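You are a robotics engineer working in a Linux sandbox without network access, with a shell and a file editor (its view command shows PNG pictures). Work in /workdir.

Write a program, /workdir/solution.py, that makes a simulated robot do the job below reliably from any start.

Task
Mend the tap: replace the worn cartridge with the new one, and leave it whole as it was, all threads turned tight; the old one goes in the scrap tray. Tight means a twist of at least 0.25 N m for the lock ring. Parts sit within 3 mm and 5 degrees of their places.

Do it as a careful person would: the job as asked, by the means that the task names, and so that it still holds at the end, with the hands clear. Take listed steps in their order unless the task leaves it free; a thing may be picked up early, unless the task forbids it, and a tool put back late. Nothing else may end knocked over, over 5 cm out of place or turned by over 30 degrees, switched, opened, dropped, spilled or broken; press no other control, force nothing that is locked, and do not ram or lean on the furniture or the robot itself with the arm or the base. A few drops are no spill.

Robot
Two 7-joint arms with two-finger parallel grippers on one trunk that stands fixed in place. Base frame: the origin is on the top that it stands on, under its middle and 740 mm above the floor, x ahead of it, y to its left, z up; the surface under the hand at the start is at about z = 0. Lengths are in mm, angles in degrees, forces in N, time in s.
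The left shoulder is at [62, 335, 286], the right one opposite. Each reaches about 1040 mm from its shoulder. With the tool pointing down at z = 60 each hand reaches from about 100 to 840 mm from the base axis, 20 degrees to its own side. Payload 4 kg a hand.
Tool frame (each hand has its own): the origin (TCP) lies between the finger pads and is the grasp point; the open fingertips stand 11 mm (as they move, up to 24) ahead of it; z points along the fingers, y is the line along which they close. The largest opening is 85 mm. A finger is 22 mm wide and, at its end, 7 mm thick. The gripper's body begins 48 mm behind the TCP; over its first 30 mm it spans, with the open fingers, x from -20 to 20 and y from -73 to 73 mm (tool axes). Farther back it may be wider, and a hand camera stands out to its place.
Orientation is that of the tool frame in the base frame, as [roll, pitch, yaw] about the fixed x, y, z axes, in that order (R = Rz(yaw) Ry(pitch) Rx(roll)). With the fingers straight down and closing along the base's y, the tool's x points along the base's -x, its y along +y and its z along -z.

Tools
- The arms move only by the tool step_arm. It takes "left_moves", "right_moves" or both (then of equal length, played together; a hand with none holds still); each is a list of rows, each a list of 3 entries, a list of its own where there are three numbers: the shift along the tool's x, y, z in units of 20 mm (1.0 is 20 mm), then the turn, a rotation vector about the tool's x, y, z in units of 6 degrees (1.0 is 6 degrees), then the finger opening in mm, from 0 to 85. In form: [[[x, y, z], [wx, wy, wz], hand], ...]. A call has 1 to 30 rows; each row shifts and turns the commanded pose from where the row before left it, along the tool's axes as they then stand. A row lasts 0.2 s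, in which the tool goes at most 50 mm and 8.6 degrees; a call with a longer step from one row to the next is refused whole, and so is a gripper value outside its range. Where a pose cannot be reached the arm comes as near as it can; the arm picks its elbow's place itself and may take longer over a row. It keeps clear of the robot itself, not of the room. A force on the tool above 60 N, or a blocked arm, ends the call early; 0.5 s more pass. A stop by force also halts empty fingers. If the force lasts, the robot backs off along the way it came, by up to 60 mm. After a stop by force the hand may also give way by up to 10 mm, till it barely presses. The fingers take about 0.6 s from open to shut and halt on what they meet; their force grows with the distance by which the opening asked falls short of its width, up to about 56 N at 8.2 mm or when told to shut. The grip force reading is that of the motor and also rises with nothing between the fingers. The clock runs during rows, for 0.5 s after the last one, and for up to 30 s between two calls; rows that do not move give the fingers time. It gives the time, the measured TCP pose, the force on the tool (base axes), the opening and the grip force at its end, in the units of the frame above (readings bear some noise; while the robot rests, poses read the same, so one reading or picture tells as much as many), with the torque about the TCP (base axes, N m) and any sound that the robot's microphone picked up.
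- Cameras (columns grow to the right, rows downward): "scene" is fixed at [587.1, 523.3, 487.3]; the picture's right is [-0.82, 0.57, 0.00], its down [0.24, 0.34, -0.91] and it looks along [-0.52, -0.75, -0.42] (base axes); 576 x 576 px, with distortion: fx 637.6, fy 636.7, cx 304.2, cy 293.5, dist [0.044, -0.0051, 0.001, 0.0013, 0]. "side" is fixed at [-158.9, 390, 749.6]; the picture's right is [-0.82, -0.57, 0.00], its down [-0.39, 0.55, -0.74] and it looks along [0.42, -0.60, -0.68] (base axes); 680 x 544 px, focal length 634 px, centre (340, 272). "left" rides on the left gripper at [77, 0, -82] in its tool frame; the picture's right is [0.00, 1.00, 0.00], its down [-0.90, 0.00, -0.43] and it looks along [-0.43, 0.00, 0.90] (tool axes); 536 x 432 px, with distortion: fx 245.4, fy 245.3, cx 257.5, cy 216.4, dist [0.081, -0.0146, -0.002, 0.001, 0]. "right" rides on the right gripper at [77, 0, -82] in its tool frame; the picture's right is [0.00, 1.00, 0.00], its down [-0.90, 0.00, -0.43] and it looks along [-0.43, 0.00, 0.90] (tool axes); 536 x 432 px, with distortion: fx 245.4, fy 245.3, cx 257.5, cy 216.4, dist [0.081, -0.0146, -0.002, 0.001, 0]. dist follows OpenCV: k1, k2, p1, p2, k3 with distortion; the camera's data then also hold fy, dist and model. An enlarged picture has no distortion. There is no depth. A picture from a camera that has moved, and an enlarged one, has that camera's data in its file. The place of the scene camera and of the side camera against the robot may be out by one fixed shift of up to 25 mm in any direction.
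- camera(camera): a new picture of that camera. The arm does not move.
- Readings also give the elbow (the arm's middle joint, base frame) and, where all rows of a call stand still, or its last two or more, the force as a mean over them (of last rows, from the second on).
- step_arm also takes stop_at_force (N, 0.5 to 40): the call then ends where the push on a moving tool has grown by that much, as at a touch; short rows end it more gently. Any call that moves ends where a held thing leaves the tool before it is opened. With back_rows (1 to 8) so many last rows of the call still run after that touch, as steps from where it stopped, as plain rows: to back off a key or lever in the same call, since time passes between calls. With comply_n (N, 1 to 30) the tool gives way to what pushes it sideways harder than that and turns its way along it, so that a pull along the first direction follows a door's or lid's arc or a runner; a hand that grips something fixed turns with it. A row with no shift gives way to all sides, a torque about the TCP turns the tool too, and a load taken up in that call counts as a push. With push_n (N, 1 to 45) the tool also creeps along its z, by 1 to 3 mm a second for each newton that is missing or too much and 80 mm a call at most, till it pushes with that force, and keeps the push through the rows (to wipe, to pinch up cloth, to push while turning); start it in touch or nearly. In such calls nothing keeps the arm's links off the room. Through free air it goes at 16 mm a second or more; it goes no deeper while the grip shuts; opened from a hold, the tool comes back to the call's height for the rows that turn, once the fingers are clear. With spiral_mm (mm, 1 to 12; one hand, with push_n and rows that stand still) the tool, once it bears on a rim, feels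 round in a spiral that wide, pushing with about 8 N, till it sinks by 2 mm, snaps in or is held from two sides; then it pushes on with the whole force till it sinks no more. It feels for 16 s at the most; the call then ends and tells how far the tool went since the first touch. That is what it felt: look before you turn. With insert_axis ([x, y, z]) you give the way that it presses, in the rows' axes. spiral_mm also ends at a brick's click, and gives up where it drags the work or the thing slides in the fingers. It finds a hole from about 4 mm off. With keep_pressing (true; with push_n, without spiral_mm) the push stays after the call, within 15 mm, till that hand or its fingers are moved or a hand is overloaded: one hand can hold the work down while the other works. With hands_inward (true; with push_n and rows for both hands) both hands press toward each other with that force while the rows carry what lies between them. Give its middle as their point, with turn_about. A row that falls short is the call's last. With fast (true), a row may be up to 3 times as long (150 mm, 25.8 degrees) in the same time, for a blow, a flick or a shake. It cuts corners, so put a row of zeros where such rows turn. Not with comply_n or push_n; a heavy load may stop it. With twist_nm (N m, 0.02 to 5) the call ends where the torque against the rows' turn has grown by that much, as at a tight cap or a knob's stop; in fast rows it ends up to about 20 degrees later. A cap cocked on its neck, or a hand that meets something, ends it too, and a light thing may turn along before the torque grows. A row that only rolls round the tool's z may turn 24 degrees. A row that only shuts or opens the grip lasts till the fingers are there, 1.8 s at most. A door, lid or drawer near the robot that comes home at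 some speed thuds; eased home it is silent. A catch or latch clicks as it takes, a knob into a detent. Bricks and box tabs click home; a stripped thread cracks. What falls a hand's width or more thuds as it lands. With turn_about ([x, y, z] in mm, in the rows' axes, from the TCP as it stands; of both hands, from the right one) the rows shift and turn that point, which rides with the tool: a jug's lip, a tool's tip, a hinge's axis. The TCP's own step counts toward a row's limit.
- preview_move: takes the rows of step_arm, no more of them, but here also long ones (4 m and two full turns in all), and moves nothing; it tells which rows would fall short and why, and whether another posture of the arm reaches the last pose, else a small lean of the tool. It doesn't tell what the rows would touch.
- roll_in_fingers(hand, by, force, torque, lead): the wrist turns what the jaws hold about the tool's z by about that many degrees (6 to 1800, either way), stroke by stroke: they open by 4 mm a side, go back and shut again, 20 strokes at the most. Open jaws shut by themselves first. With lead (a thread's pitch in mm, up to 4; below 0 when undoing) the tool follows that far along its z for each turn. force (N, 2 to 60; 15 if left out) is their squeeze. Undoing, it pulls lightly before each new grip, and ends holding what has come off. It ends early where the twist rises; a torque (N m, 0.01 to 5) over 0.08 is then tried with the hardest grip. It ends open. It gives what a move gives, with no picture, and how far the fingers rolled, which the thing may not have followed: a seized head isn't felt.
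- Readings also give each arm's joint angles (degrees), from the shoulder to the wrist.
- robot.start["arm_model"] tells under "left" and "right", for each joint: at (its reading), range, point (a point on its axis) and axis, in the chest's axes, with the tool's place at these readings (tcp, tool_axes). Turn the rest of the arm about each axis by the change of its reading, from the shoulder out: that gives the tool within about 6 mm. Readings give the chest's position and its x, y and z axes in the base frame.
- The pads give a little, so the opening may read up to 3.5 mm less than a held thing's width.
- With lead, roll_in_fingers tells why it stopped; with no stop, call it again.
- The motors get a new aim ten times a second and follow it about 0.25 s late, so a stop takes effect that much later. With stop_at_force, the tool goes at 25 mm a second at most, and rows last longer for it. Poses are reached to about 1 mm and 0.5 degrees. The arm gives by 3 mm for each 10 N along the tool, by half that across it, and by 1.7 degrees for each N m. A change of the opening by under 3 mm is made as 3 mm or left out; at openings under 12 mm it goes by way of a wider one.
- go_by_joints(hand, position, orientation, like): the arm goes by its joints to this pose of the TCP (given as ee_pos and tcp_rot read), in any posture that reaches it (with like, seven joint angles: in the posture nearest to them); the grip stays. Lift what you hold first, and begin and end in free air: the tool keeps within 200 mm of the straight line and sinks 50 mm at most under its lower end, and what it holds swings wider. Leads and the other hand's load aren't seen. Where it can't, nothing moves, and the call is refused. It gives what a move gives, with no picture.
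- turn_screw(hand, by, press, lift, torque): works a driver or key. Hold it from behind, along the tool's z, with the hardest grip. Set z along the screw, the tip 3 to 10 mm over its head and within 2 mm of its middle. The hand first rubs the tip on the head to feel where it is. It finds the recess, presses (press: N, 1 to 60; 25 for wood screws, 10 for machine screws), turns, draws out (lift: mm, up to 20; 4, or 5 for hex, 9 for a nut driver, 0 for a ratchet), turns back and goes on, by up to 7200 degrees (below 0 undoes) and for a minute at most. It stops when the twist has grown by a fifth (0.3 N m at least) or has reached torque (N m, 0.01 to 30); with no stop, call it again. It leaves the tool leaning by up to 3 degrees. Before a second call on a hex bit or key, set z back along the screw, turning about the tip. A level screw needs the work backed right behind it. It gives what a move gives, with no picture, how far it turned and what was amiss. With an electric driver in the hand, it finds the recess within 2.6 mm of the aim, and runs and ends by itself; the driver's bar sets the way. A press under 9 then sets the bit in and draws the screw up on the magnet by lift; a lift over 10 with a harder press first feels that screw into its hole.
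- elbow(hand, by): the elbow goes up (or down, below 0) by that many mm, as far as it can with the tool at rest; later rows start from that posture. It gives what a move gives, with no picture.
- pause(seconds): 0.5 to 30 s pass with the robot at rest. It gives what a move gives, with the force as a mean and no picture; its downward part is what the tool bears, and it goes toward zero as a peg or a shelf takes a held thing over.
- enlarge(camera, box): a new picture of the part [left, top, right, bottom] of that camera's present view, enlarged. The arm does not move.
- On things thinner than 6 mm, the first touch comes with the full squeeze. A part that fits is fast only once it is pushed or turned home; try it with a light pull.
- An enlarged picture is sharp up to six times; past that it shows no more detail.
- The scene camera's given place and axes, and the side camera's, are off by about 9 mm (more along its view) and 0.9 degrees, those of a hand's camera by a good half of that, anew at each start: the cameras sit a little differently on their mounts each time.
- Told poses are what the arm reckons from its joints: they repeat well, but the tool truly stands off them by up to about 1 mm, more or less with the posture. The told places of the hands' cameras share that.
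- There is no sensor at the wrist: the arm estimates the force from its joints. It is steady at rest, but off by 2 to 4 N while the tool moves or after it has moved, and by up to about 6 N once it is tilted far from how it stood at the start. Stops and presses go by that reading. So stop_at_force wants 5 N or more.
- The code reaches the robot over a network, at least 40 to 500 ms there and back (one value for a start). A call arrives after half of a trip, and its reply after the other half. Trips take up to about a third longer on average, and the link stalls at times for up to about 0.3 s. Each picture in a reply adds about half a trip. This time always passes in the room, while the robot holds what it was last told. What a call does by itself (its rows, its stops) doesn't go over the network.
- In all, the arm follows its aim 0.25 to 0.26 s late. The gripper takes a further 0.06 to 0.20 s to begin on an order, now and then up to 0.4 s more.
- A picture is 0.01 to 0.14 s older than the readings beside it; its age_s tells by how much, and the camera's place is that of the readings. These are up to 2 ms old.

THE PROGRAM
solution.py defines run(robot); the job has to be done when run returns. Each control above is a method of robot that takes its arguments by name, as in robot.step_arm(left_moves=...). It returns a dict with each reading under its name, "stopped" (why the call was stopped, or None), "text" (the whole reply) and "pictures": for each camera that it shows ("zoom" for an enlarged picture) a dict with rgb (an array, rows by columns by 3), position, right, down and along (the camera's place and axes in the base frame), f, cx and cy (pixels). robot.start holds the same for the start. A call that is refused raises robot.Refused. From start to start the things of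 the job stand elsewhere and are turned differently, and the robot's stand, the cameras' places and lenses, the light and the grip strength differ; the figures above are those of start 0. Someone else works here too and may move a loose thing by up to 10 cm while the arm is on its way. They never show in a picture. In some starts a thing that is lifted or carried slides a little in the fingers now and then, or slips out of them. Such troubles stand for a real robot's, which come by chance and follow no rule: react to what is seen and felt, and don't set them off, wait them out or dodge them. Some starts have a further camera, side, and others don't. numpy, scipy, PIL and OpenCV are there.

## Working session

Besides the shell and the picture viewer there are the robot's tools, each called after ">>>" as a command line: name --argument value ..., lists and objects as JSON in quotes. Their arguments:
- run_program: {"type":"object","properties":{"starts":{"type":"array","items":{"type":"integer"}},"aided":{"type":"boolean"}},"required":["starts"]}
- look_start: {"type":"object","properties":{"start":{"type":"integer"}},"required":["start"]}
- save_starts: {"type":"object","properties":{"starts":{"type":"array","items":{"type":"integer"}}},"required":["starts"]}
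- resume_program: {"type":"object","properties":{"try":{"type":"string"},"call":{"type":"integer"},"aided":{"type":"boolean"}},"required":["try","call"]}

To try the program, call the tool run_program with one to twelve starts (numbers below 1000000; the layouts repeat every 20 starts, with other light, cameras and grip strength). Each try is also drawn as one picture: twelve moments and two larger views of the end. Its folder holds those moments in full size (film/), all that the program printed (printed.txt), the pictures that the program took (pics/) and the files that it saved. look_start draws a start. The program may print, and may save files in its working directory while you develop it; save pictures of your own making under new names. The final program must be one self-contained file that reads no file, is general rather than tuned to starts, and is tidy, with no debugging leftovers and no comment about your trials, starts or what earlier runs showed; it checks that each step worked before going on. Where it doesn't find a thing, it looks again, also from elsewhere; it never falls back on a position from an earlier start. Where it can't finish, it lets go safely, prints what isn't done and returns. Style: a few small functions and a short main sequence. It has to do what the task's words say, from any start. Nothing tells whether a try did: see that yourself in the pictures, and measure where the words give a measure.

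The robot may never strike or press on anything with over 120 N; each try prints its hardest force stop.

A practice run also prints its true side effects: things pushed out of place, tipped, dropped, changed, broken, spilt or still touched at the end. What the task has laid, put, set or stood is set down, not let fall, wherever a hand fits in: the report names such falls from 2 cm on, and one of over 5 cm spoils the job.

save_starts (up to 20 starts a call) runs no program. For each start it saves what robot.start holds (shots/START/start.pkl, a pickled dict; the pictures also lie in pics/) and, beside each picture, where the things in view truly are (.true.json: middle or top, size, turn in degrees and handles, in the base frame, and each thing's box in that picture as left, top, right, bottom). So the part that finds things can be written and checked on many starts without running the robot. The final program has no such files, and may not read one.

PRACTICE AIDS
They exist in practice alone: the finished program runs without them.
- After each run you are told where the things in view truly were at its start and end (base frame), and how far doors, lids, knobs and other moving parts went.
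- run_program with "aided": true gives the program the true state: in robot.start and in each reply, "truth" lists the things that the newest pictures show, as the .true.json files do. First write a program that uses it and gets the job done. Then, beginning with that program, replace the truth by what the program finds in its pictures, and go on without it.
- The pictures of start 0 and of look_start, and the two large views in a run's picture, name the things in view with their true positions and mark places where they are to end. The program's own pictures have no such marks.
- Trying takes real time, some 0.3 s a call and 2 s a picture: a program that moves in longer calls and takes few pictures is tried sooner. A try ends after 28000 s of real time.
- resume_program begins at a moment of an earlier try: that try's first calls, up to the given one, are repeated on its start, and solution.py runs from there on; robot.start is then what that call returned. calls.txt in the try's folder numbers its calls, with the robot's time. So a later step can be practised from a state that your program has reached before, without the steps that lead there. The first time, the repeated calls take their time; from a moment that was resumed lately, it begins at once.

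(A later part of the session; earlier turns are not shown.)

>>> run_program --starts '[100,101,102,103,104,105,106,107,108,110,112,115]' --aided true

```text
start 100: the program ran to its end; ended at 90 s after 54 calls; force stops 0; side effects: none; picture: runs/021_start100/film.png
truly, at the start (base frame, mm): new cartridge middle [118.0, -151.0, 36.0], turned 156.0 degrees; dome cover middle [240.0, -100.0, 110.0], turned -90.0 degrees; tap lever middle [240.0, -66.0, 144.0], turned -90.0 degrees; faucet scrap top [220.0, 145.0, 4.0], turned -90.0 degrees; leaflet middle [512.0, -49.0, 133.0], turned -84.0 degrees; scrap tray middle [220.0, 145.0, 15.0], turned -90.0 degrees; tap body middle [240.0, -72.0, 55.0], turned -90.0 degrees
truly, at the end (base frame, mm): new cartridge middle [118.0, -151.0, 36.0], turned 156.0 degrees; lock ring middle [239.0, -100.0, 107.0], turned -90.0 degrees; dome cover middle [239.0, -100.0, 110.0], turned -90.0 degrees; tap lever middle [236.0, -67.0, 121.0], turned -99.0 degrees; worn cartridge middle [241.0, -100.0, 105.0], turned -90.0 degrees; faucet scrap top [220.0, 145.0, 4.0], turned -90.0 degrees; tap body middle [240.0, -72.0, 55.0], turned -90.0 degrees; leaflet middle [512.0, -49.0, 133.0], turned -84.0 degrees
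   swing 13.3
   swing 23.0
take_off 54.0 ['lever'] [ -92.7   -8.3 -134.1  118.5   -7.3   55.6  149.6]
   heard pop 76.0
park 77.9 [] [-68.7 -43.7 -81.1 123.2 -45.5  71.8 -81.5]
   SLID 78.7 lever [ 0.2  4.2 75.7 -9.  63. ] hand [ 240.  -100.5  201.1] op 44.9 2.1
   !! 79.2 [ 241.  -102.6  201.3] ['stopped in row 1 (right hand): the held thing left the tool; the commanded pose is now the measured one']
   SLID 79.2 lever [-2.2  0.1  0.2 -1.5  0. ] hand [ 241.  -102.6  201.3] op 9.6 2.8
the lever slipped out of the fingers
   DROP lever 79.2 [ 241.  -102.6  201.3]
   fell to {'name': 'tap lever', 'centre': [236.0, -67.0, 121.0], 'size': [115.0, 48.0, 37.0], 'yaw': -99.0, 'tilt': 64, 'foot_top_z': [59.0, 183.0]}
   fell to {'name': 'tap lever', 'centre': [236.0, -67.0, 121.0], 'size': [115.0, 48.0, 37.0], 'yaw': -99.0, 'tilt': 64, 'foot_top_z': [59.0, 183.0]}
Stopped: not upright on the table. Not done: park the lever, park the dome, park the lock ring, scrap the worn cartridge, fit the new cartridge, fit the lock ring, fit the dome, fit the lever
withdraw 88.5 [] [-72.4  -9.4 -96.8  79.5  -9.5  99.5 -25.9]

start 101: the program ran to its end; ended at 557 s after 310 calls; force stops 0; side effects: none; picture: runs/021_start101/film.png
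truly, at the start (base frame, mm): new cartridge middle [140.0, -98.0, 36.0], turned 88.0 degrees; dome cover middle [290.0, 50.0, 110.0], turned -90.0 degrees; tap lever middle [290.0, 84.0, 144.0], turned -90.0 degrees; faucet scrap top [270.0, 295.0, 4.0], turned -90.0 degrees; leaflet middle [513.0, 62.0, 133.0], turned -93.0 degrees; scrap tray middle [270.0, 295.0, 15.0], turned -90.0 degrees; masking tape middle [700.0, 570.0, 13.0], turned -103.0 degrees; tap body middle [290.0, 78.0, 55.0], turned -90.0 degrees
truly, at the end (base frame, mm): new cartridge middle [291.0, 50.0, 105.0], turned -90.0 degrees; lock ring middle [290.0, 50.0, 107.0], turned -16.0 degrees; dome cover middle [290.0, 50.0, 110.0], turned -91.0 degrees; tap lever middle [290.0, 84.0, 144.0], turned -90.0 degrees; worn cartridge middle [270.0, 298.0, 40.0], turned 0.0 degrees; faucet scrap top [270.0, 295.0, 4.0], turned -90.0 degrees; tap body middle [290.0, 78.0, 55.0], turned -90.0 degrees; leaflet middle [513.0, 62.0, 133.0], turned -93.0 degrees; scrap tray middle [270.0, 295.0, 15.0], turned -90.0 degrees
ears again, or is held from two sides; the commanded pose is now the measured one']
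    380.3 {'stop_at_force': 6.0} [290.2  50.  128.4] 174 [-1.2 -1.3  1. ] -0.01 [ 57.6  30.2  -1.8 102.2   1.7  47.5 113.3] STOP
    386.1 {'twist_nm': 0.35} [290.   50.5 127.2] -56 [-3.1 -1.3  5.6] -0.09 [ 96.1  41.3  59.5 103.7 -41.3  59.6 -76.5] 
    403.3 {'twist_nm': 0.35} [290.2  50.4 126.6] -56 [-1.1 -2.3  2. ] 0.06 [  71.9   30.9   18.8  102.7  -12.1   48.3 -103.8] 
    418.2 {'twist_nm': 0.35} [290.1  50.4 125.1] -57 [-2.8  0.3  5.9] -0.02 [  63.2   30.5    6.3  102.4   -4.    47.3 -111.6] 
    433.2 {'twist_nm': 0.35} [290.4  50.2 123.4] -57 [-0.2 -2.   4. ] -0.09 [  62.6   30.7    5.5  102.4   -3.4   47.2 -112.2] 
    450.6 {'twist_nm': 0.35} [290.4  50.2 123.2] 54 [ 2.3  3.2 -1.2] 0.06 [ 40.4  33.9 -27.4 101.7  20.2  49.2 -23.2] 
    454.1 {'twist_nm': 0.35} [290.4  49.9 123. ] 6 [ 0.2  1.2 -0.3] -0.56 [ 49.5  31.5 -13.7 102.4  10.3  47.  -62.6] STOP
pick_up 458.8 ['dome'] [ 48.9  25.1 -14.4  96.4   7.5  59.  -62.1]
fit 471.5 [] [  5.7  31.5 -17.3 125.6  21.   25.3  49. ]
   hold dome [-0.4  0.9  0. ] [-0.   0.   0.9]
    484.9 {'stop_at_force': 6.0} [289.6  50.8 137.3] 90 [-0.3 -1.7 -0.7] -0.05 [ 38.6  33.1 -29.9 100.7  20.3  51.5  12.9] STOP
   !! 488.8 [290.3  50.2 122.1] ['the right tool went since the first touch: [0.5, -0.7, -14.8]', 'stopped in row 3 (right hand): it sank and bears again, or is held from two sides; the commanded pose is now the measured one']
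    490.1 {'stop_at_force': 6.0} [290.5  50.2 122.1] 90 [-0.7 -0.9  1. ] -0.03 [ 39.   34.4 -29.1 101.7  21.1  49.2  12.2] STOP
press 490.1 ['dome', array([289.1,  50.4, 120.6,  90. ])] [ 39.   34.4 -29.1 101.7  21.1  49.2  12.2]
    496.9 {'stop_at_force': 6.0} [289.   50.  147.3] 90 [-1.4 -1.6  1.9] 0.0 [ 38.6  32.1 -30.1 100.   19.7  53.2  13.1] STOP
   heard snap 502.9
pick_up 504.3 ['lever'] [ 36.7  28.7 -31.9  96.3  16.8  59.7  16. ]
fit 518.6 [] [ 37.   29.9  -2.1 126.8   2.3  23.4 -71. ]
   hold lever [0.4 0.1 0.3] [ 0.1  0.3 -0.9]
    535.5 {'stop_at_force': 6.0} [290.4  50.6 149.7] -89 [-0.2 -0.4 -0.1] -0.1 [  59.6   28.2    1.5  100.7   -1.1   50.8 -146.9] STOP
press 535.5 ['lever', array([290.1,  50.3, 148.4, -89.1])] [  59.6   28.2    1.5  100.7   -1.1   50.8 -146.9]
    542.1 {'stop_at_force': 6.0} [290.1  50.2 176.4] -89 [-1.2 -1.7  0.8] 0.01 [  59.8   25.9    1.7   98.6   -1.1   55.2 -146.4] STOP
   heard snap 552.1
withdraw 553.5 [] [  60.1   23.4    2.2   94.7   -1.2   62.  -146.8]

start 102: the program ran to its end; ended at 496 s after 302 calls; force stops 0; side effects: none; picture: runs/021_start102/film.png
truly, at the start (base frame, mm): new cartridge middle [7.0, -183.0, 36.0], turned -43.0 degrees; dome cover middle [190.0, -50.0, 110.0], turned -90.0 degrees; tap lever middle [190.0, -16.0, 144.0], turned -90.0 degrees; faucet scrap top [170.0, 195.0, 4.0], turned -90.0 degrees; leaflet middle [487.0, -97.0, 133.0], turned -78.0 degrees; tap body middle [190.0, -22.0, 55.0], turned -90.0 degrees
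truly, at the end (base frame, mm): new cartridge middle [191.0, -50.0, 105.0], turned -90.0 degrees; dome cover middle [190.0, -50.0, 110.0], turned -89.0 degrees; tap lever middle [190.0, -17.0, 144.0], turned -90.0 degrees; worn cartridge middle [170.0, 196.0, 40.0], turned 0.0 degrees; faucet scrap top [170.0, 195.0, 4.0], turned -90.0 degrees; tap body middle [190.0, -22.0, 55.0], turned -90.0 degrees; leaflet middle [487.0, -97.0, 133.0], turned -78.0 degrees; scrap tray middle [170.0, 195.0, 15.0], turned -90.0 degrees
0.2] [ 0.3 -0.   0.1]
    415.2 {'stop_at_force': 6.0} [189.2 -49.7 136.6] 90 [ 2.1 -0.6  2.2] -0.04 [ -84.   -19.9 -136.1  124.9  -20.4   42.4   51.4] STOP
   !! 419.8 [189.1 -50.6 121.9] ['the right tool went since the first touch: [-0.1, -1.2, -14.8]', 'stopped in row 3 (right hand): it sank and bears again, or is held from two sides; the commanded pose is now the measured one']
    420.9 {'stop_at_force': 6.0} [189.3 -50.6 121.9] 91 [ 0.8 -0.7  3.4] -0.01 [ -85.9  -21.6 -137.4  126.5  -23.7   39.4   55.7] STOP
press 420.9 ['dome', array([189.3, -50. , 120.8,  90. ])] [ -85.9  -21.6 -137.4  126.5  -23.7   39.4   55.7]
    426.8 {'stop_at_force': 6.0} [190.  -49.9 147. ] 90 [-0.9  0.   3.6] 0.09 [ -81.3  -19.  -133.   123.9  -19.7   44.4   51. ] STOP
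   heard snap 432.5
pick_up 433.8 ['lever'] [ -75.7  -14.1 -128.5  119.8  -13.8   51.9   45. ]
fit 444.8 [] [-116.   -34.4 -130.2  135.1  -53.5   32.7   28.8]
   !! 445.9 [ 299.2 -179.7  154.8] ['stopped in row 4 (right hand): the held thing left the tool; the commanded pose is now the measured one']
   SLID 445.9 lever [  8.5  46.9 130.2  46.1  17. ] hand [ 299.2 -179.7  154.8] op 0.0 30.9
the lever slipped out of the fingers
   DROP lever 445.9 [ 299.2 -179.7  154.8]
   MOVED 448.1 tap lever [274.0, -226.0, 20.0] 46.0 -> [283.0, -227.0, 18.0] 56.0 0 hand [ 299.1 -179.4  154.3]
   fell to {'name': 'tap lever', 'centre': [283.0, -227.0, 18.0], 'size': [115.0, 48.0, 37.0], 'yaw': 56.0, 'tilt': 0, 'foot_top_z': [0.0, 37.0]}
pick_up 451.3 ['lever'] [-53.4 -11.5 -69.9 104.4 -11.4  79.5 -14. ]
fit 464.0 [] [  2.3  31.2 -34.4 136.2  45.9  24.2 -20.2]
   hold lever [-1.4  0.  -0.7] [ 0.1 -0.1  0.7]
    475.2 {'stop_at_force': 6.0} [190.6 -51.4 162.2] -91 [-1.2 -0.1  0.8] 0.06 [  37.4   15.1  -32.7  122.8   11.5   45.1 -168.3] STOP
   !! 478.8 [189.3 -51.8 148.9] ['the right tool went since the first touch: [-0.2, -0.9, -12.1]', 'stopped in row 3 (right hand): it sank and bears again, or is held from two sides; the commanded pose is now the measured one']
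    479.9 {'stop_at_force': 6.0} [189.3 -51.8 148.9] -91 [ 1.1 -0.9  2.9] 0.08 [  38.8   16.6  -31.7  124.2   12.9   42.4 -169.9] STOP
press 479.9 ['lever', array([190. , -51.4, 147.4, -90.7])] [  38.8   16.6  -31.7  124.2   12.9   42.4 -169.9]
    486.1 {'stop_at_force': 6.0} [189.7 -50.3 174.9] -91 [-0.2 -1.1  3.5] 0.03 [  41.    12.8  -28.1  121.5    8.2   47.4 -164.9] STOP
   heard snap 491.9
withdraw 493.1 [] [  39.4    8.1  -28.4  116.9    4.7   55.8 -161. ]

start 103: the program ran to its end; ended at 599 s after 325 calls; force stops 0; side effects: none; picture: runs/021_start103/film.png
truly, at the start (base frame, mm): new cartridge middle [172.0, 71.0, 36.0], turned 109.0 degrees; dome cover middle [290.0, 50.0, 110.0], turned -90.0 degrees; tap lever middle [290.0, 84.0, 144.0], turned -90.0 degrees; faucet scrap top [270.0, 295.0, 4.0], turned -90.0 degrees; leaflet middle [522.0, 46.0, 133.0], turned -106.0 degrees; tap body middle [290.0, 78.0, 55.0], turned -90.0 degrees; scrap tray middle [270.0, 295.0, 15.0], turned -90.0 degrees; masking tape middle [700.0, 570.0, 13.0], turned -103.0 degrees
truly, at the end (base frame, mm): new cartridge middle [291.0, 50.0, 105.0], turned -90.0 degrees; dome cover middle [290.0, 50.0, 110.0], turned -90.0 degrees; tap lever middle [290.0, 83.0, 144.0], turned -90.0 degrees; worn cartridge middle [270.0, 298.0, 40.0], turned 0.0 degrees; faucet scrap top [270.0, 295.0, 4.0], turned -90.0 degrees; tap body middle [290.0, 78.0, 55.0], turned -90.0 degrees; leaflet middle [522.0, 46.0, 133.0], turned -106.0 degrees; scrap tray middle [270.0, 295.0, 15.0], turned -90.0 degrees
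0.5  0.2] [0.  0.1 0.1]
    326.3 {'stop_at_force': 6.0} [290.7  50.8 170.6] 0 [ 0.5 -0.3  0.3] 0.19 [ 79.2  28.3  29.8  99.5 -16.2  56.6 -43.3] STOP
    329.7 {'stop_at_force': 25} [291.   50.4 150.7] 0 [0.2 0.2 0.8] 0.22 [ 78.3  29.9  28.7 101.1 -17.2  53.3 -42.5] STOP
pick_up 332.6 ['lock ring'] [ 79.7  24.   30.2  94.3 -12.9  65.1 -46.2]
fit 363.6 [] [ 44.1  50.1  57.  106.9 -52.5  54.3 -33.2]
   hold lock ring [ 0.2  0.3 -0.4] [-0.1 -0.2  0.5]
    385.7 {'stop_at_force': 6.0} [290.4  49.8 128.6] 174 [0.1 1.1 1.5] 0.17 [ 68.4  30.4  14.  102.5  -9.2  48.3 123.5] STOP
    391.9 {'twist_nm': 0.35} [289.9  49.9 127.6] -56 [-0.9 -0.6  4.8] 0.34 [101.4  49.   73.2 103.8 -51.   68.3 -67.9] 
    410.0 {'twist_nm': 0.35} [289.7  50.5 126.5] -57 [0.3 2.1 1.9] 0.07 [  72.4   31.1   20.   102.7  -13.7   48.6 -102.6] 
    426.6 {'twist_nm': 0.35} [289.7  49.9 125.1] -26 [-0.7 -0.8  1.2] 0.17 [ 64.7  30.4   8.9 102.7  -6.4  47.2 -78.8] STOP
    460.0 {'twist_nm': 0.35} [290.2  49.6 123.6] -57 [-0.6 -0.2  3.3] 0.17 [  69.3   30.7   15.6  103.2  -11.    47.2 -104.8] 
    480.4 {'twist_nm': 0.35} [290.1  50.  122.9] 54 [ 0.6 -0.3  1.6] -0.01 [ 45.4  32.7 -19.4 101.5  13.6  48.6 -16.9] 
    485.5 {'twist_nm': 0.35} [290.1  49.9 123.1] 4 [-0.3  1.  -0.4] 0.07 [ 54.6  31.   -5.7 102.2   3.8  47.1 -58.1] STOP
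pick_up 494.1 ['dome'] [ 55.4  24.7  -4.4  96.1   2.   59.3 -62.4]
fit 508.2 [] [  6.8  31.4 -15.7 125.6  19.3  25.   82.1]
   hold dome [0.4 0.2 0.2] [ 0.3 -0.2 -0.1]
    524.0 {'stop_at_force': 6.0} [289.7  49.2 122.3] 90 [ 0.1 -0.7  2. ] 0.02 [ 42.8  33.2 -23.2 101.9  16.5  48.4  16.4] STOP
press 524.0 ['dome', array([289.8,  49.6, 120.8,  90. ])] [ 42.8  33.2 -23.2 101.9  16.5  48.4  16.4]
    530.9 {'stop_at_force': 6.0} [290.4  49.9 146.9] 90 [-0.1 -0.8  1.7] 0.3 [ 42.2  31.2 -24.   99.8  15.2  52.6  17.1] STOP
   heard snap 541.8
pick_up 543.2 ['lever'] [ 41.3  27.8 -25.3  97.1  13.7  58.   18.7]
fit 561.0 [] [ 43.4  28.    0.3 131.7  -1.1  20.5 -72.1]
   hold lever [-0.1  0.2  0.1] [ 0.1 -0.2 -0.2]
    575.6 {'stop_at_force': 6.0} [290.2  50.5 149.1] -90 [ 0.3 -1.1  0.9] 0.23 [  62.9   28.3    5.9  100.6   -3.3   51.2 -145.3] STOP
press 575.6 ['lever', array([290.2,  50. , 148.2, -89.8])] [  62.9   28.3    5.9  100.6   -3.3   51.2 -145.3]
    582.7 {'stop_at_force': 6.0} [290.3  50.6 175.5] -90 [-0.5  0.2  2.3] 0.22 [  63.2   26.1    6.4   98.5   -3.2   55.6 -145.9] STOP
   heard snap 593.4
withdraw 594.9 [] [  63.    23.3    6.5   95.    -3.3   62.  -145.2]

start 104: the program ran to its end; ended at 569 s after 352 calls; force stops 0; side effects: none; picture: runs/021_start104/film.png
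truly, at the start (base frame, mm): new cartridge middle [386.0, -212.0, 36.0], turned 88.0 degrees; dome cover middle [290.0, -50.0, 110.0], turned -90.0 degrees; tap lever middle [290.0, -16.0, 144.0], turned -90.0 degrees; faucet scrap top [270.0, 195.0, 4.0], turned -90.0 degrees; leaflet middle [571.0, -14.0, 133.0], turned -102.0 degrees; scrap tray middle [270.0, 195.0, 15.0], turned -90.0 degrees; tap body middle [290.0, -22.0, 55.0], turned -90.0 degrees
truly, at the end (base frame, mm): new cartridge middle [291.0, -51.0, 106.0], turned -90.0 degrees; dome cover middle [290.0, -51.0, 110.0], turned -90.0 degrees; tap lever middle [290.0, -18.0, 144.0], turned -90.0 degrees; worn cartridge middle [270.0, 197.0, 40.0], turned 0.0 degrees; faucet scrap top [270.0, 195.0, 4.0], turned -90.0 degrees; tap body middle [290.0, -23.0, 55.0], turned -90.0 degrees; leaflet middle [571.0, -14.0, 133.0], turned -102.0 degrees; scrap tray middle [270.0, 195.0, 15.0], turned -90.0 degrees
 [ -99.6  -24.7 -135.3  114.8  -22.9   49.5  -23. ] STOP
pick_up 356.5 ['lock ring'] [ -94.6  -17.6 -131.1  107.2  -15.1   61.8  -30.6]
fit 373.2 [] [-150.5  -55.  -101.7  129.1  -67.1   60.4   21.8]
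   hold lock ring [-1.  -0.5  0.2] [-0.1 -0.4 -0.5]
    392.4 {'stop_at_force': 6.0} [288.7 -50.7 128.6] 165 [-1.9  0.4  2.9] -0.03 [-101.4  -27.  -137.   116.6  -25.8   46.1  145.1] STOP
    398.2 {'twist_nm': 0.35} [289.6 -51.7 127. ] -64 [ 0.1 -4.7  5.1] 0.06 [-81.  -59.4 -85.7 116.2 -60.5  80.4 -48.2] 
    415.4 {'twist_nm': 0.35} [290.  -52.5 125.5] -65 [ 0.2 -3.1  2.9] 0.19 [-81.2 -58.4 -87.  116.3 -60.   79.1 -49.2] 
    429.7 {'twist_nm': 0.35} [289.7 -51.7 124.9] -65 [ 1.4 -5.2  0.9] -0.01 [-81.3 -57.5 -87.9 116.5 -59.9  78.1 -49.9] 
    444.0 {'twist_nm': 0.35} [289.4 -51.9 123.6] -65 [ 0.6 -5.9  0.8] -0.08 [-81.2 -56.4 -89.1 116.8 -59.4  76.4 -50.8] 
    460.1 {'twist_nm': 0.35} [289.9 -50.5 123.1] 46 [1.6 2.3 2.1] 0.1 [ -87.2  -38.1 -112.4  116.7  -44.    55.6   44.2] 
    463.0 {'twist_nm': 0.35} [290.2 -51.1 122.8] 5 [-3.5  0.5  1. ] -0.15 [ -83.8  -44.2 -103.5  116.6  -50.2   62.2    9.9] STOP
pick_up 468.0 ['dome'] [-7.800e+01 -3.900e+01 -9.420e+01  1.099e+02 -4.140e+01  7.200e+01
 -1.000e-01]
fit 485.0 [] [-136.3  -72.3  -94.1  100.7  -72.8   82.8  -79.9]
   hold dome [-0.4  0.5  1.3] [-0.  -0.3  0.3]
    506.8 {'stop_at_force': 6.0} [289.8 -50.6 123. ] 90 [-3.5 -2.5  0.5] 0.13 [ -95.8  -30.7 -128.2  116.7  -32.7   48.2   76.3] STOP
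press 506.8 ['dome', array([289.5, -50.6, 121.9,  90. ])] [ -95.8  -30.7 -128.2  116.7  -32.7   48.2   76.3]
    512.3 {'stop_at_force': 6.0} [289.7 -51.3 147. ] 90 [-0.7 -0.6  0.8] 0.02 [ -93.2  -28.3 -125.1  115.   -29.8   51.7   74.4] STOP
   heard snap 518.4
   !! 519.5 [289.1 -51.2 171.9] ['stopped in row 3 (right hand): the held thing left the tool; the commanded pose is now the measured one']
pick_up 520.6 ['lever'] [ -88.3  -24.1 -119.9  110.4  -24.3   59.4   69. ]
fit 535.7 [] [-137.6  -49.1 -112.2  124.1  -61.7   53.2   33.6]
   hold lever [-0.2 -0.4 -0.1] [-0.  -0.  -0.2]
    548.9 {'stop_at_force': 6.0} [289.  -50.9 149.1] -90 [-1.2 -1.8  2. ] 0.01 [-81.7 -67.7 -73.8 114.5 -63.   94.4 -69.8] STOP
press 548.9 ['lever', array([289.6, -51.2, 148. , -89.8])] [-81.7 -67.7 -73.8 114.5 -63.   94.4 -69.8]
    555.0 {'stop_at_force': 6.0} [290.2 -50.6 175.3] -90 [-1.7 -2.   2.6] 0.1 [-81.7 -64.9 -72.3 111.6 -59.8  96.1 -71. ] STOP
   heard snap 565.2
withdraw 566.4 [] [-80.6 -61.6 -69.4 108.5 -56.3  98.1 -72.9]

start 105: the program ran to its end; ended at 568 s after 348 calls; force stops 0; side effects: none; picture: runs/021_start105/film.png
truly, at the start (base frame, mm): new cartridge middle [250.0, -394.0, 36.0], turned -110.0 degrees; dome cover middle [240.0, -150.0, 110.0], turned -90.0 degrees; tap lever middle [240.0, -116.0, 144.0], turned -90.0 degrees; faucet scrap top [220.0, 95.0, 4.0], turned -90.0 degrees; leaflet middle [521.0, -97.0, 133.0], turned -96.0 degrees
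truly, at the end (base frame, mm): new cartridge middle [240.0, -153.0, 106.0], turned -90.0 degrees; dome cover middle [239.0, -153.0, 110.0], turned -91.0 degrees; tap lever middle [239.0, -119.0, 144.0], turned -91.0 degrees; worn cartridge middle [220.0, 96.0, 40.0], turned 0.0 degrees; faucet scrap top [220.0, 95.0, 4.0], turned -90.0 degrees; tap body middle [239.0, -125.0, 55.0], turned -91.0 degrees; leaflet middle [521.0, -97.0, 133.0], turned -96.0 degrees; scrap tray middle [220.0, 95.0, 15.0], turned -90.0 degrees

    350.8 {'stop_at_force': 25} [ 243.5 -152.6  152.1] 0 [1.4 0.9 1.4] 0.11 [ 96.4  48.9 100.3 128.7 -46.3  81.1  28.6] STOP
pick_up 353.2 ['lock ring'] [ 99.8  44.1 108.4 118.9 -37.9  90.3  22.5]
fit 369.9 [] [129.2 -29.4 158.4 133.5  29.9  21.6 -65.4]
   hold lock ring [-1.6 -0.  -0.7] [ 0.  -0.2 -0.7]
    389.3 {'stop_at_force': 6.0} [ 237.6 -152.2  127.9] 160 [ 2.6 -2.6 -2. ] 0.06 [168.8 -19.4 115.6 137.5  29.9  37.6  83.2] STOP
    395.8 {'twist_nm': 0.35} [ 238.8 -153.5  126.4] -70 [ 5.8 -9.3  6.9] 0.0 [ 174.8  -16.7  125.   137.1   24.2   35.9 -139.3] 
    409.5 {'twist_nm': 0.35} [ 238.9 -153.8  125.4] -71 [ 4.5 -4.4  5.3] 0.2 [ 174.1  -17.2  123.6  137.4   25.9   35.8 -142.1] 
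    424.2 {'twist_nm': 0.35} [ 238.6 -153.3  124. ] -71 [ 2.1 -2.3  5.5] 0.2 [ 172.8  -18.5  121.5  137.5   27.8   36.1 -144.4] 
    438.4 {'twist_nm': 0.35} [ 238.6 -153.4  122.6] -71 [ 3.9 -4.   5.4] 0.08 [ 172.   -19.4  120.   137.6   29.5   36.4 -146. ] 
    454.6 {'twist_nm': 0.35} [ 239.3 -152.2  121.6] 40 [ 5.2  2.2 -0.6] 0.16 [162.8 -43.4  89.7 138.   54.8  57.4 -70.3] 
    457.6 {'twist_nm': 0.35} [ 239.  -152.7  121.4] -2 [0.8 4.3 0.2] -0.27 [ 163.4  -32.6   99.4  138.2   47.6   46.7 -100.8] STOP
pick_up 462.9 ['dome'] [147.  -28.7  78.3 130.2  33.4  60.6 -93.5]
fit 477.7 [] [124.9 -80.3  87.5 111.5  80.5  88.6  93.6]
   hold dome [ 0.7 -0.1  1. ] [-0.2 -0.3  0.1]
    494.5 {'stop_at_force': 6.0} [ 238.3 -153.3  122.6] 89 [1.5 0.3 2.1] 0.13 [166.  -25.  109.1 137.8  38.2  40.3   3.2] STOP
press 494.5 ['dome', array([ 238.6, -153.7,  121.6,   89. ])] [166.  -25.  109.1 137.8  38.2  40.3   3.2]
    500.3 {'stop_at_force': 6.0} [ 239.1 -152.7  146.9] 89 [ 0.8 -0.5  2.6] 0.02 [158.2 -22.9 100.6 135.4  32.3  44.9   8. ] STOP
   heard snap 504.4
pick_up 505.8 ['lever'] [144.2 -20.1  84.5 130.7  25.2  54.   13.4]
   MOVED 514.3 tap lever [343.0, -351.0, 18.0] -60.0 -> [309.0, -293.0, 18.0] -61.0 0 hand [ 359.5 -379.7   57.6]
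fit 538.5 [] [ 35.1  30.8  45.6 140.1 -53.   27.5  -5. ]
   hold lever [-0.3 -0.8  0.5] [-0.1 -0.  -0.2]
    548.5 {'stop_at_force': 6.0} [ 238.6 -152.9  149.8] -91 [ 0.5 -1.1  3.4] 0.13 [110.8  41.4 103.2 135.3 -45.3  64.8 -71. ] STOP
press 548.5 ['lever', array([ 237.8, -153.3,  148.6,  -90.8])] [110.8  41.4 103.2 135.3 -45.3  64.8 -71. ]
    554.4 {'stop_at_force': 6.0} [ 238.2 -152.9  175.4] -91 [-0.4 -1.1  1.9] 0.04 [114.6  40.2 108.8 132.6 -41.1  68.6 -73.8] STOP
   heard snap 563.5
withdraw 564.8 [] [119.1  39.2 116.2 128.2 -36.3  74.6 -76.9]

start 106: the program ran to its end; ended at 477 s after 311 calls; force stops 0; side effects: none; picture: runs/021_start106/film.png
truly, at the start (base frame, mm): new cartridge middle [278.0, -188.0, 36.0], turned 61.0 degrees; dome cover middle [290.0, 0.0, 110.0], turned -90.0 degrees; tap lever middle [290.0, 34.0, 144.0], turned -90.0 degrees; faucet scrap top [270.0, 245.0, 4.0], turned -90.0 degrees; leaflet middle [550.0, -25.0, 133.0], turned -86.0 degrees; tap body middle [290.0, 28.0, 55.0], turned -90.0 degrees; scrap tray middle [270.0, 245.0, 15.0], turned -90.0 degrees
truly, at the end (base frame, mm): new cartridge middle [291.0, 0.0, 106.0], turned -90.0 degrees; dome cover middle [290.0, 0.0, 110.0], turned -90.0 degrees; tap lever middle [290.0, 34.0, 144.0], turned -90.0 degrees; worn cartridge middle [272.0, 246.0, 40.0], turned 0.0 degrees; faucet scrap top [270.0, 245.0, 4.0], turned -90.0 degrees; tap body middle [290.0, 28.0, 55.0], turned -90.0 degrees; leaflet middle [550.0, -25.0, 133.0], turned -86.0 degrees; scrap tray middle [270.0, 245.0, 15.0], turned -90.0 degrees
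 261.7 [] [ 33.2  14.4   0.8 135.8  -0.4  29.9 118.5]
   hold new cartridge [ 0.2 -0.1  0.8] [ 0.  -0.1 -0.2]
    279.3 {'stop_at_force': 25} [289.8   0.3 150.8] 0 [-0.6 -0.1  2.8] 0.06 [ 56.1  23.8   1.5 108.3  -1.   48.1 -54.3] STOP
pick_up 281.6 ['lock ring'] [ 56.   17.5   1.4 101.2  -0.6  61.3 -54.7]
fit 302.4 [] [  5.6  27.1  20.2 136.6 -27.1  19.5 -33. ]
   hold lock ring [0.  0.4 0.1] [-0.2  0.3  0.1]
    323.2 {'stop_at_force': 6.0} [290.1  -0.4 128.5] 170 [-0.8  0.5  1.1] -0.01 [ 48.7  26.6  -8.5 109.6   5.3  44.6 109.8] STOP
    328.6 {'twist_nm': 0.35} [289.8  -0.6 127.1] -60 [-2.3 -1.7  4.6] 0.11 [ 91.7  33.7  53.3 111.8 -34.3  51.7 -80.3] 
    342.2 {'twist_nm': 0.35} [290.2  -0.7 126.4] -60 [-0.1  0.9  2.4] -0.07 [  64.9   26.3   13.9  110.6   -8.9   44.2 -105.8] 
    357.7 {'twist_nm': 0.35} [289.8  -0.3 125.4] -60 [-1.5  0.3  3.9] -0.12 [  64.5   26.3   13.   110.8   -8.2   43.7 -107.1] 
    372.0 {'twist_nm': 0.35} [ 2.897e+02 -1.000e-01  1.233e+02] -60 [-3.9  0.8  1.6] -0.03 [  63.9   26.5   12.3  111.    -8.1   43.3 -107.2] 
    386.9 {'twist_nm': 0.35} [289.7  -0.9 123.3] 50 [-1.  -2.5  1.8] -0.03 [ 41.2  28.2 -18.5 109.6  11.8  44.6 -15.9] 
    390.2 {'twist_nm': 0.35} [289.8  -0.4 123. ] 3 [ 1.   2.7 -0.2] -0.2 [ 50.9  26.7  -5.4 110.4   3.3  43.  -55.5] STOP
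pick_up 395.0 ['dome'] [ 51.4  19.6  -4.8 104.3   2.   56.2 -58.2]
fit 408.0 [] [ -4.4  33.4  -7.7 118.2   8.9  28.8  80.4]
   hold dome [-0.2 -0.1  0. ] [0.1 0.2 0.2]
    419.0 {'stop_at_force': 6.0} [290.2  -0.4 122. ] 90 [0.4 1.5 1.1] -0.01 [ 39.5  28.7 -21.6 109.9  14.9  44.2  20.3] STOP
press 419.0 ['dome', array([2.901e+02, 2.000e-01, 1.206e+02, 9.000e+01])] [ 39.5  28.7 -21.6 109.9  14.9  44.2  20.3]
    424.8 {'stop_at_force': 6.0} [290.3   1.1 146.8] 90 [ 0.1  1.1 -0.3] -0.03 [ 38.1  26.4 -23.1 107.8  13.2  48.5  22.4] STOP
   heard snap 429.4
pick_up 430.6 ['lever'] [ 36.6  22.3 -24.5 104.5  10.7  55.4  24.1]
fit 441.4 [] [ 17.2  32.9 -14.5 121.5  17.6  27.4  44.9]
   hold lever [ 0.3 -0.1 -1.2] [-0.   0.1 -0.8]
    458.4 {'stop_at_force': 6.0} [290.    0.3 149. ] -89 [0.5 3.5 0.5] -0.04 [  57.8   23.8    3.8  108.6   -2.2   47.7 -142. ] STOP
press 458.4 ['lever', array([289.9,   0.3, 146.9, -89.2])] [  57.8   23.8    3.8  108.6   -2.2   47.7 -142. ]
    464.6 {'stop_at_force': 6.0} [289.8   0.  175.5] -89 [1.  2.2 0.7] -0.04 [  58.    21.4    4.2  106.4   -2.    52.4 -142.1] STOP
   heard snap 472.2
withdraw 473.4 [] [  58.3   18.2    4.5  102.8   -1.7   59.  -142.4]

start 107: the program ran to its end; ended at 576 s after 365 calls; force stops 0; side effects: none; picture: runs/021_start107/film.png
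truly, at the start (base frame, mm): new cartridge middle [165.0, -271.0, 36.0], turned -163.0 degrees; dome cover middle [290.0, -150.0, 110.0], turned -90.0 degrees; tap lever middle [290.0, -116.0, 144.0], turned -90.0 degrees; faucet scrap top [270.0, 95.0, 4.0], turned -90.0 degrees; leaflet middle [561.0, -145.0, 133.0], turned -81.0 degrees; tap body middle [290.0, -122.0, 55.0], turned -90.0 degrees; scrap tray middle [270.0, 95.0, 15.0], turned -90.0 degrees
truly, at the end (base frame, mm): new cartridge middle [291.0, -153.0, 106.0], turned -90.0 degrees; lock ring middle [290.0, -153.0, 107.0], turned -34.0 degrees; dome cover middle [290.0, -153.0, 110.0], turned -90.0 degrees; tap lever middle [290.0, -120.0, 144.0], turned -90.0 degrees; worn cartridge middle [270.0, 96.0, 40.0], turned 0.0 degrees; faucet scrap top [270.0, 95.0, 4.0], turned -90.0 degrees; tap body middle [290.0, -125.0, 55.0], turned -90.0 degrees; leaflet middle [561.0, -145.0, 133.0], turned -81.0 degrees; scrap tray middle [270.0, 95.0, 15.0], turned -90.0 degrees
9.9 52.6
   hold lock ring [-2.  -0.3  0.8] [-0.2 -0.1 -0.6]
    407.4 {'stop_at_force': 6.0} [ 288.6 -152.2  128.6] 152 [ 1.4 -0.7  1.4] 0.17 [ 69.4  16.5  38.9 130.6 -16.8  37.8 134.3] STOP
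    412.8 {'twist_nm': 0.35} [ 289.8 -153.2  127.6] -77 [ 0.9 -7.7  6.1] -0.03 [ 96.4  49.8  97.6 131.5 -54.   69.2 -46.1] 
    427.7 {'twist_nm': 0.35} [ 289.5 -153.5  126.7] -77 [ 0.  -7.1  3.9] -0.04 [  48.6   14.8   13.4  130.2   -5.4   35.5 -108.5] 
    441.0 {'twist_nm': 0.35} [ 289.8 -154.1  124. ] -78 [ 2.2 -5.7  3.3] -0.02 [  26.4   15.9  -13.2  129.7    6.5   35.  -122.4] 
    455.6 {'twist_nm': 0.35} [ 289.7 -153.7  123.1] -78 [ 0.  -5.4  3.6] 0.18 [  26.9   16.2  -13.1  129.5    7.1   35.1 -123.4] 
    470.9 {'twist_nm': 0.35} [ 290.4 -152.4  122.8] 33 [ 6.3 -3.2  2.1] -0.15 [  2.2  21.7 -44.2 128.7  24.5  38.  -30.9] 
    474.6 {'twist_nm': 0.35} [ 290.3 -153.1  122.4] -7 [-0.8  0.1  2.5] -0.4 [ 11.4  18.7 -32.  129.3  17.   35.8 -62.4] STOP
pick_up 482.1 ['dome'] [  7.4   8.3 -33.1 121.7   5.7  51.5 -58.8]
fit 495.4 [] [-24.7  27.9 -13.5 134.9  19.5  18.9  84.4]
   hold dome [-1.   0.6  0.2] [ 0.  -0.2 -0.3]
    509.4 {'stop_at_force': 6.0} [ 289.1 -152.5  121.7] 90 [ 0.9 -0.8  1.9] -0.01 [  5.8  20.4 -39.5 129.2  21.7  36.8  28.6] STOP
press 509.4 ['dome', array([ 289.4, -152. ,  120.8,   90. ])] [  5.8  20.4 -39.5 129.2  21.7  36.8  28.6]
    515.3 {'stop_at_force': 6.0} [ 289.5 -153.   146.8] 90 [ 0.1 -2.9  1.7] 0.06 [  2.2  17.  -42.6 126.8  17.2  41.8  33.7] STOP
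   heard snap 521.1
pick_up 522.5 ['lever'] [ -2.7  11.1 -45.7 122.7  10.4  49.8  40.6]
   MOVED 526.9 tap lever [347.0, -301.0, 18.0] 0.0 -> [352.0, -300.0, 19.0] 0.0 0 hand [ 379.9 -300.4   98.1]
   MOVED 526.9 tap lever [352.0, -300.0, 19.0] 0.0 -> [400.0, -284.0, 18.0] -1.0 0 hand [ 379.9 -300.4   98.1]
   MOVED 529.1 tap lever [400.0, -284.0, 18.0] -1.0 -> [404.0, -282.0, 18.0] -2.0 0 hand [ 380.  -300.   300.2]
fit 543.4 [] [  3.   30.   -7.2 128.6  25.5  12.9 -35.7]
   hold lever [ 0.9 -0.8  0.5] [-0.4 -0.1  1. ]
    555.0 {'stop_at_force': 6.0} [ 289.4 -148.6  151. ] -91 [-0.9 -1.3 -0.1] 0.22 [  28.8   18.1  -20.6  120.8   16.3   51.4 -151. ] STOP
press 555.0 ['lever', array([ 289.5, -148.3,  150. ,  -90.9])] [  28.8   18.1  -20.6  120.8   16.3   51.4 -151. ]
    561.0 {'stop_at_force': 6.0} [ 290.2 -152.1  175.6] -91 [-1.5  0.2  1.7] 0.19 [  18.3    9.7  -21.7  124.5    4.9   46.4 -134.2] STOP
   heard snap 571.7
withdraw 572.9 [] [  17.4    5.8  -21.5  120.5    2.6   54.1 -131. ]

start 108: the program ran to its end; ended at 515 s after 313 calls; force stops 0; side effects: none; picture: runs/021_start108/film.png
truly, at the start (base frame, mm): new cartridge middle [256.0, -310.0, 36.0], turned -26.0 degrees; dome cover middle [240.0, -150.0, 110.0], turned -90.0 degrees; tap lever middle [240.0, -116.0, 144.0], turned -90.0 degrees; faucet scrap top [220.0, 95.0, 4.0], turned -90.0 degrees; leaflet middle [451.0, -51.0, 133.0], turned -90.0 degrees; small enamel tin middle [650.0, -670.0, 36.0], turned -77.0 degrees; tap body middle [240.0, -122.0, 55.0], turned -90.0 degrees
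truly, at the end (base frame, mm): new cartridge middle [240.0, -151.0, 105.0], turned -90.0 degrees; lock ring middle [239.0, -152.0, 107.0], turned -30.0 degrees; dome cover middle [239.0, -152.0, 110.0], turned -91.0 degrees; tap lever middle [239.0, -118.0, 144.0], turned -90.0 degrees; worn cartridge middle [221.0, 97.0, 40.0], turned 0.0 degrees; faucet scrap top [220.0, 95.0, 4.0], turned -90.0 degrees; tap body middle [239.0, -124.0, 55.0], turned -90.0 degrees; leaflet middle [451.0, -51.0, 133.0], turned -90.0 degrees; scrap tray middle [220.0, 95.0, 15.0], turned -90.0 degrees
9.7 -155.3  171.8] 90 [-1.3  0.6  2.1] -0.04 [ -5.5   1.9 -39.7 135.5 -11.1  38.1  64.4] STOP
    300.2 {'stop_at_force': 25} [ 239.5 -155.   151.7] 90 [0.4 0.1 4. ] 0.03 [ -3.5   5.9 -39.8 137.9  -7.8  32.1  60.6] STOP
pick_up 302.9 ['lock ring'] [ -9.5  -8.1 -34.1 129.8 -17.3  53.8  75.5]
fit 320.3 [] [  8.5  38.3  26.2 110.3 -26.7  37.4 -36.8]
   hold lock ring [-0.5 -0.3 -0.4] [-0.2 -0.  -0. ]
    341.9 {'stop_at_force': 6.0} [ 239.7 -152.   128.9] 160 [-0.7 -0.1  2.6] 0.05 [ 36.1  11.   -9.2 135.3   2.6  33.8 112.2] STOP
    347.4 {'twist_nm': 0.35} [ 238.9 -151.4  127.4] -70 [-0.4 -0.7  7.3] 0.12 [ 77.3  12.   38.4 136.7 -13.3  34.5 -98.9] 
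    361.1 {'twist_nm': 0.35} [ 238.9 -151.   126.6] -70 [-2.9  1.8  5.5] 0.05 [  29.    11.8  -17.7  135.4    5.9   33.2 -121.8] 
    374.5 {'twist_nm': 0.35} [ 239.  -151.4  125.4] -71 [-3.9  2.1  6.3] 0.0 [  23.    12.8  -24.9  135.4    9.5   33.  -126. ] 
    388.0 {'twist_nm': 0.35} [ 238.9 -151.4  123.3] -71 [-0.9 -0.2  3.9] -0.17 [  24.6   12.9  -23.2  135.7    9.4   32.5 -126.5] 
    405.9 {'twist_nm': 0.35} [ 238.9 -151.9  123.6] 40 [-2.1  2.7  3.3] -0.07 [ -2.5  21.4 -58.5 134.7  30.5  37.7 -38.6] 
    410.0 {'twist_nm': 0.35} [ 238.9 -151.8  123.4] 4 [-0.5  1.6  1.1] -0.02 [  5.7  17.4 -46.7 134.9  22.1  35.  -65.9] STOP
pick_up 420.5 ['dome'] [ -2.1   3.5 -48.2 126.7   3.4  51.  -58.1]
fit 435.0 [] [-28.9  27.1  -2.7 134.6   3.8  18.  113.2]
   hold dome [-1.1  0.1  0.5] [ 0.1  0.  -0.9]
    451.1 {'stop_at_force': 6.0} [ 239.4 -151.   122.1] 90 [0.2 0.9 2.6] -0.03 [ 11.2  16.2 -40.  134.9  18.7  34.2  24.1] STOP
press 451.1 ['dome', array([ 238.9, -150.9,  121.1,   90. ])] [ 11.2  16.2 -40.  134.9  18.7  34.2  24.1]
    456.9 {'stop_at_force': 6.0} [ 238.5 -152.   146.8] 90 [0.3 1.3 3.5] 0.0 [  6.8  11.9 -43.3 132.6  12.9  39.5  30.2] STOP
   heard snap 462.9
pick_up 464.2 ['lever'] [  0.5   4.5 -45.8 128.3   3.9  48.3  41.5]
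fit 482.2 [] [  -9.1   27.7   -4.3  132.9    6.7   19.4 -150.9]
   hold lever [-0.2 -0.6  1.3] [-0.1 -0.2  0.1]
    493.8 {'stop_at_force': 6.0} [ 238.8 -151.8  149.8] -90 [0.4 1.2 1.2] 0.0 [  17.7    9.3  -30.2  132.6    7.5   39.5 -143.4] STOP
press 493.8 ['lever', array([ 238.4, -152.1,  149.4,  -90.1])] [  17.7    9.3  -30.2  132.6    7.5   39.5 -143.4]
    500.2 {'stop_at_force': 6.0} [ 239.2 -152.5  175.6] -90 [ 0.4 -0.5  1.3] 0.09 [  16.     5.4  -30.4  129.9    3.9   45.5 -139. ] STOP
   heard snap 509.7
withdraw 511.1 [] [  14.3    0.5  -29.4  125.3   -0.3   54.3 -133.6]

start 110: the program ran to its end; ended at 194 s after 111 calls; force stops 0; side effects: none; picture: runs/021_start110/film.png
truly, at the start (base frame, mm): new cartridge middle [78.0, -174.0, 36.0], turned 116.0 degrees; dome cover middle [240.0, -100.0, 110.0], turned -90.0 degrees; tap lever middle [240.0, -66.0, 144.0], turned -90.0 degrees; faucet scrap top [220.0, 145.0, 4.0], turned -90.0 degrees; leaflet middle [508.0, -186.0, 133.0], turned -93.0 degrees; tap body middle [240.0, -72.0, 55.0], turned -90.0 degrees; small enamel tin middle [650.0, -620.0, 36.0], turned -77.0 degrees
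truly, at the end (base frame, mm): new cartridge middle [78.0, -174.0, 36.0], turned 116.0 degrees; lock ring middle [239.0, -102.0, 107.0], turned -90.0 degrees; dome cover middle [419.0, -481.0, 12.0], turned -56.0 degrees; tap lever middle [320.0, -387.0, 18.0], turned -90.0 degrees; worn cartridge middle [240.0, -102.0, 105.0], turned -90.0 degrees; faucet scrap top [220.0, 145.0, 4.0], turned -90.0 degrees
   swing 13.5
   swing 23.4
take_off 55.1 ['lever'] [ -93.    -8.5 -134.   118.2   -7.6   56.1  149.7]
steady 81.7 [] [-71.4 -43.5 -86.7 126.1 -48.2  66.6 -80.5]
    104.1 {'stop_at_force': 6.0} [ 379.  -399.4  400. ] 0 [ 0.5  0.9 -0.6] 0.13 [-46.1   2.9 -35.7  87.1   2.   90.3  10.2] STOP
   heard pop 129.2
park 131.2 [] [-68.2 -36.6 -86.4 123.5 -40.8  65.8 -87.7]
   hold lever [-0.5 -0.1 -0.3] [-0.   0.1 -0. ]
set_down 136.3 [array([ 320., -420.,    0.,   90.])] [-162.1  -33.4 -123.7  135.3  -51.    36.1  -11.6]
    139.7 {'stop_at_force': 6.0} [ 320.  -421.4   22.5] -90 [-1.8  1.7  0.6] 0.16 [-162.9  -45.4 -121.5  137.1  -71.3   39.9    8. ] STOP
take_off 158.8 ['dome'] [-128.6   -9.2 -101.4   86.2   -9.2   91.9   27. ]
   heard pop 175.9
park 178.6 [] [ -92.3  -12.1 -133.3  123.9  -11.4   48.2   56. ]
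   !! 185.9 [ 419.8 -479.8  108.6] ['right hand out of reach, approached as far as the arm can: row 4 (row 4: joint 1, 7 at its end (1 is at the shoulder); short by 40.0 mm and 0.0 degrees)']
Stopped: it found no way there; nothing moved. Not done: park the dome, park the lock ring, scrap the worn cartridge, fit the new cartridge, fit the lock ring, fit the dome, fit the lever
withdraw 188.5 [] [-168.6  -15.9 -126.6   68.9  -12.6  101.1  158.5]
park 191.7 [] [-173.3  -18.4 -125.3   54.4  -16.   113.7  159.9]
no clear way for the hand
   heard thud, thud 193.0
   MOVED 193.0 dome cover [420.0, -480.0, 489.0] -60.0 -> [419.0, -481.0, 16.0] -56.0 0 hand [ 419.9 -479.7  499.1]
   MOVED 193.9 dome cover [419.0, -481.0, 16.0] -56.0 -> [419.0, -481.0, 12.0] -56.0 0 hand [ 419.9 -479.7  499.1]

start 112: the program ran to its end; ended at 493 s after 294 calls; force stops 0; side effects: none; picture: runs/021_start112/film.png
truly, at the start (base frame, mm): new cartridge middle [75.0, -94.0, 36.0], turned 113.0 degrees; dome cover middle [190.0, -100.0, 110.0], turned -90.0 degrees; tap lever middle [190.0, -66.0, 144.0], turned -90.0 degrees; faucet scrap top [170.0, 145.0, 4.0], turned -90.0 degrees; leaflet middle [439.0, -207.0, 133.0], turned -77.0 degrees; small enamel tin middle [600.0, -620.0, 36.0], turned -77.0 degrees; tap body middle [190.0, -72.0, 55.0], turned -90.0 degrees
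truly, at the end (base frame, mm): new cartridge middle [192.0, -99.0, 105.0], turned -90.0 degrees; dome cover middle [190.0, -100.0, 110.0], turned -91.0 degrees; tap lever middle [190.0, -66.0, 144.0], turned -90.0 degrees; worn cartridge middle [169.0, 147.0, 40.0], turned 0.0 degrees; faucet scrap top [170.0, 145.0, 4.0], turned -90.0 degrees; tap body middle [190.0, -72.0, 55.0], turned -90.0 degrees; leaflet middle [439.0, -207.0, 133.0], turned -77.0 degrees; scrap tray middle [170.0, 145.0, 15.0], turned -90.0 degrees
force': 6.0} [ 189.1 -101.1  129.2] 176 [ 1.8 -0.3 -2.8] 0.12 [ 99.3  14.   46.9 135.2 -17.7  36.3 136.8] STOP
    343.7 {'twist_nm': 0.35} [ 189.8 -101.   127.8] -54 [ 0.5 -2.4  8. ] 0.13 [122.2  42.2  95.8 135.7 -49.7  61.1 -48.6] 
    357.6 {'twist_nm': 0.35} [ 189.6 -101.7  126.4] -55 [4.4 0.2 1.8] 0.07 [  70.7   12.1   12.4  134.4   -4.7   34.1 -109.3] 
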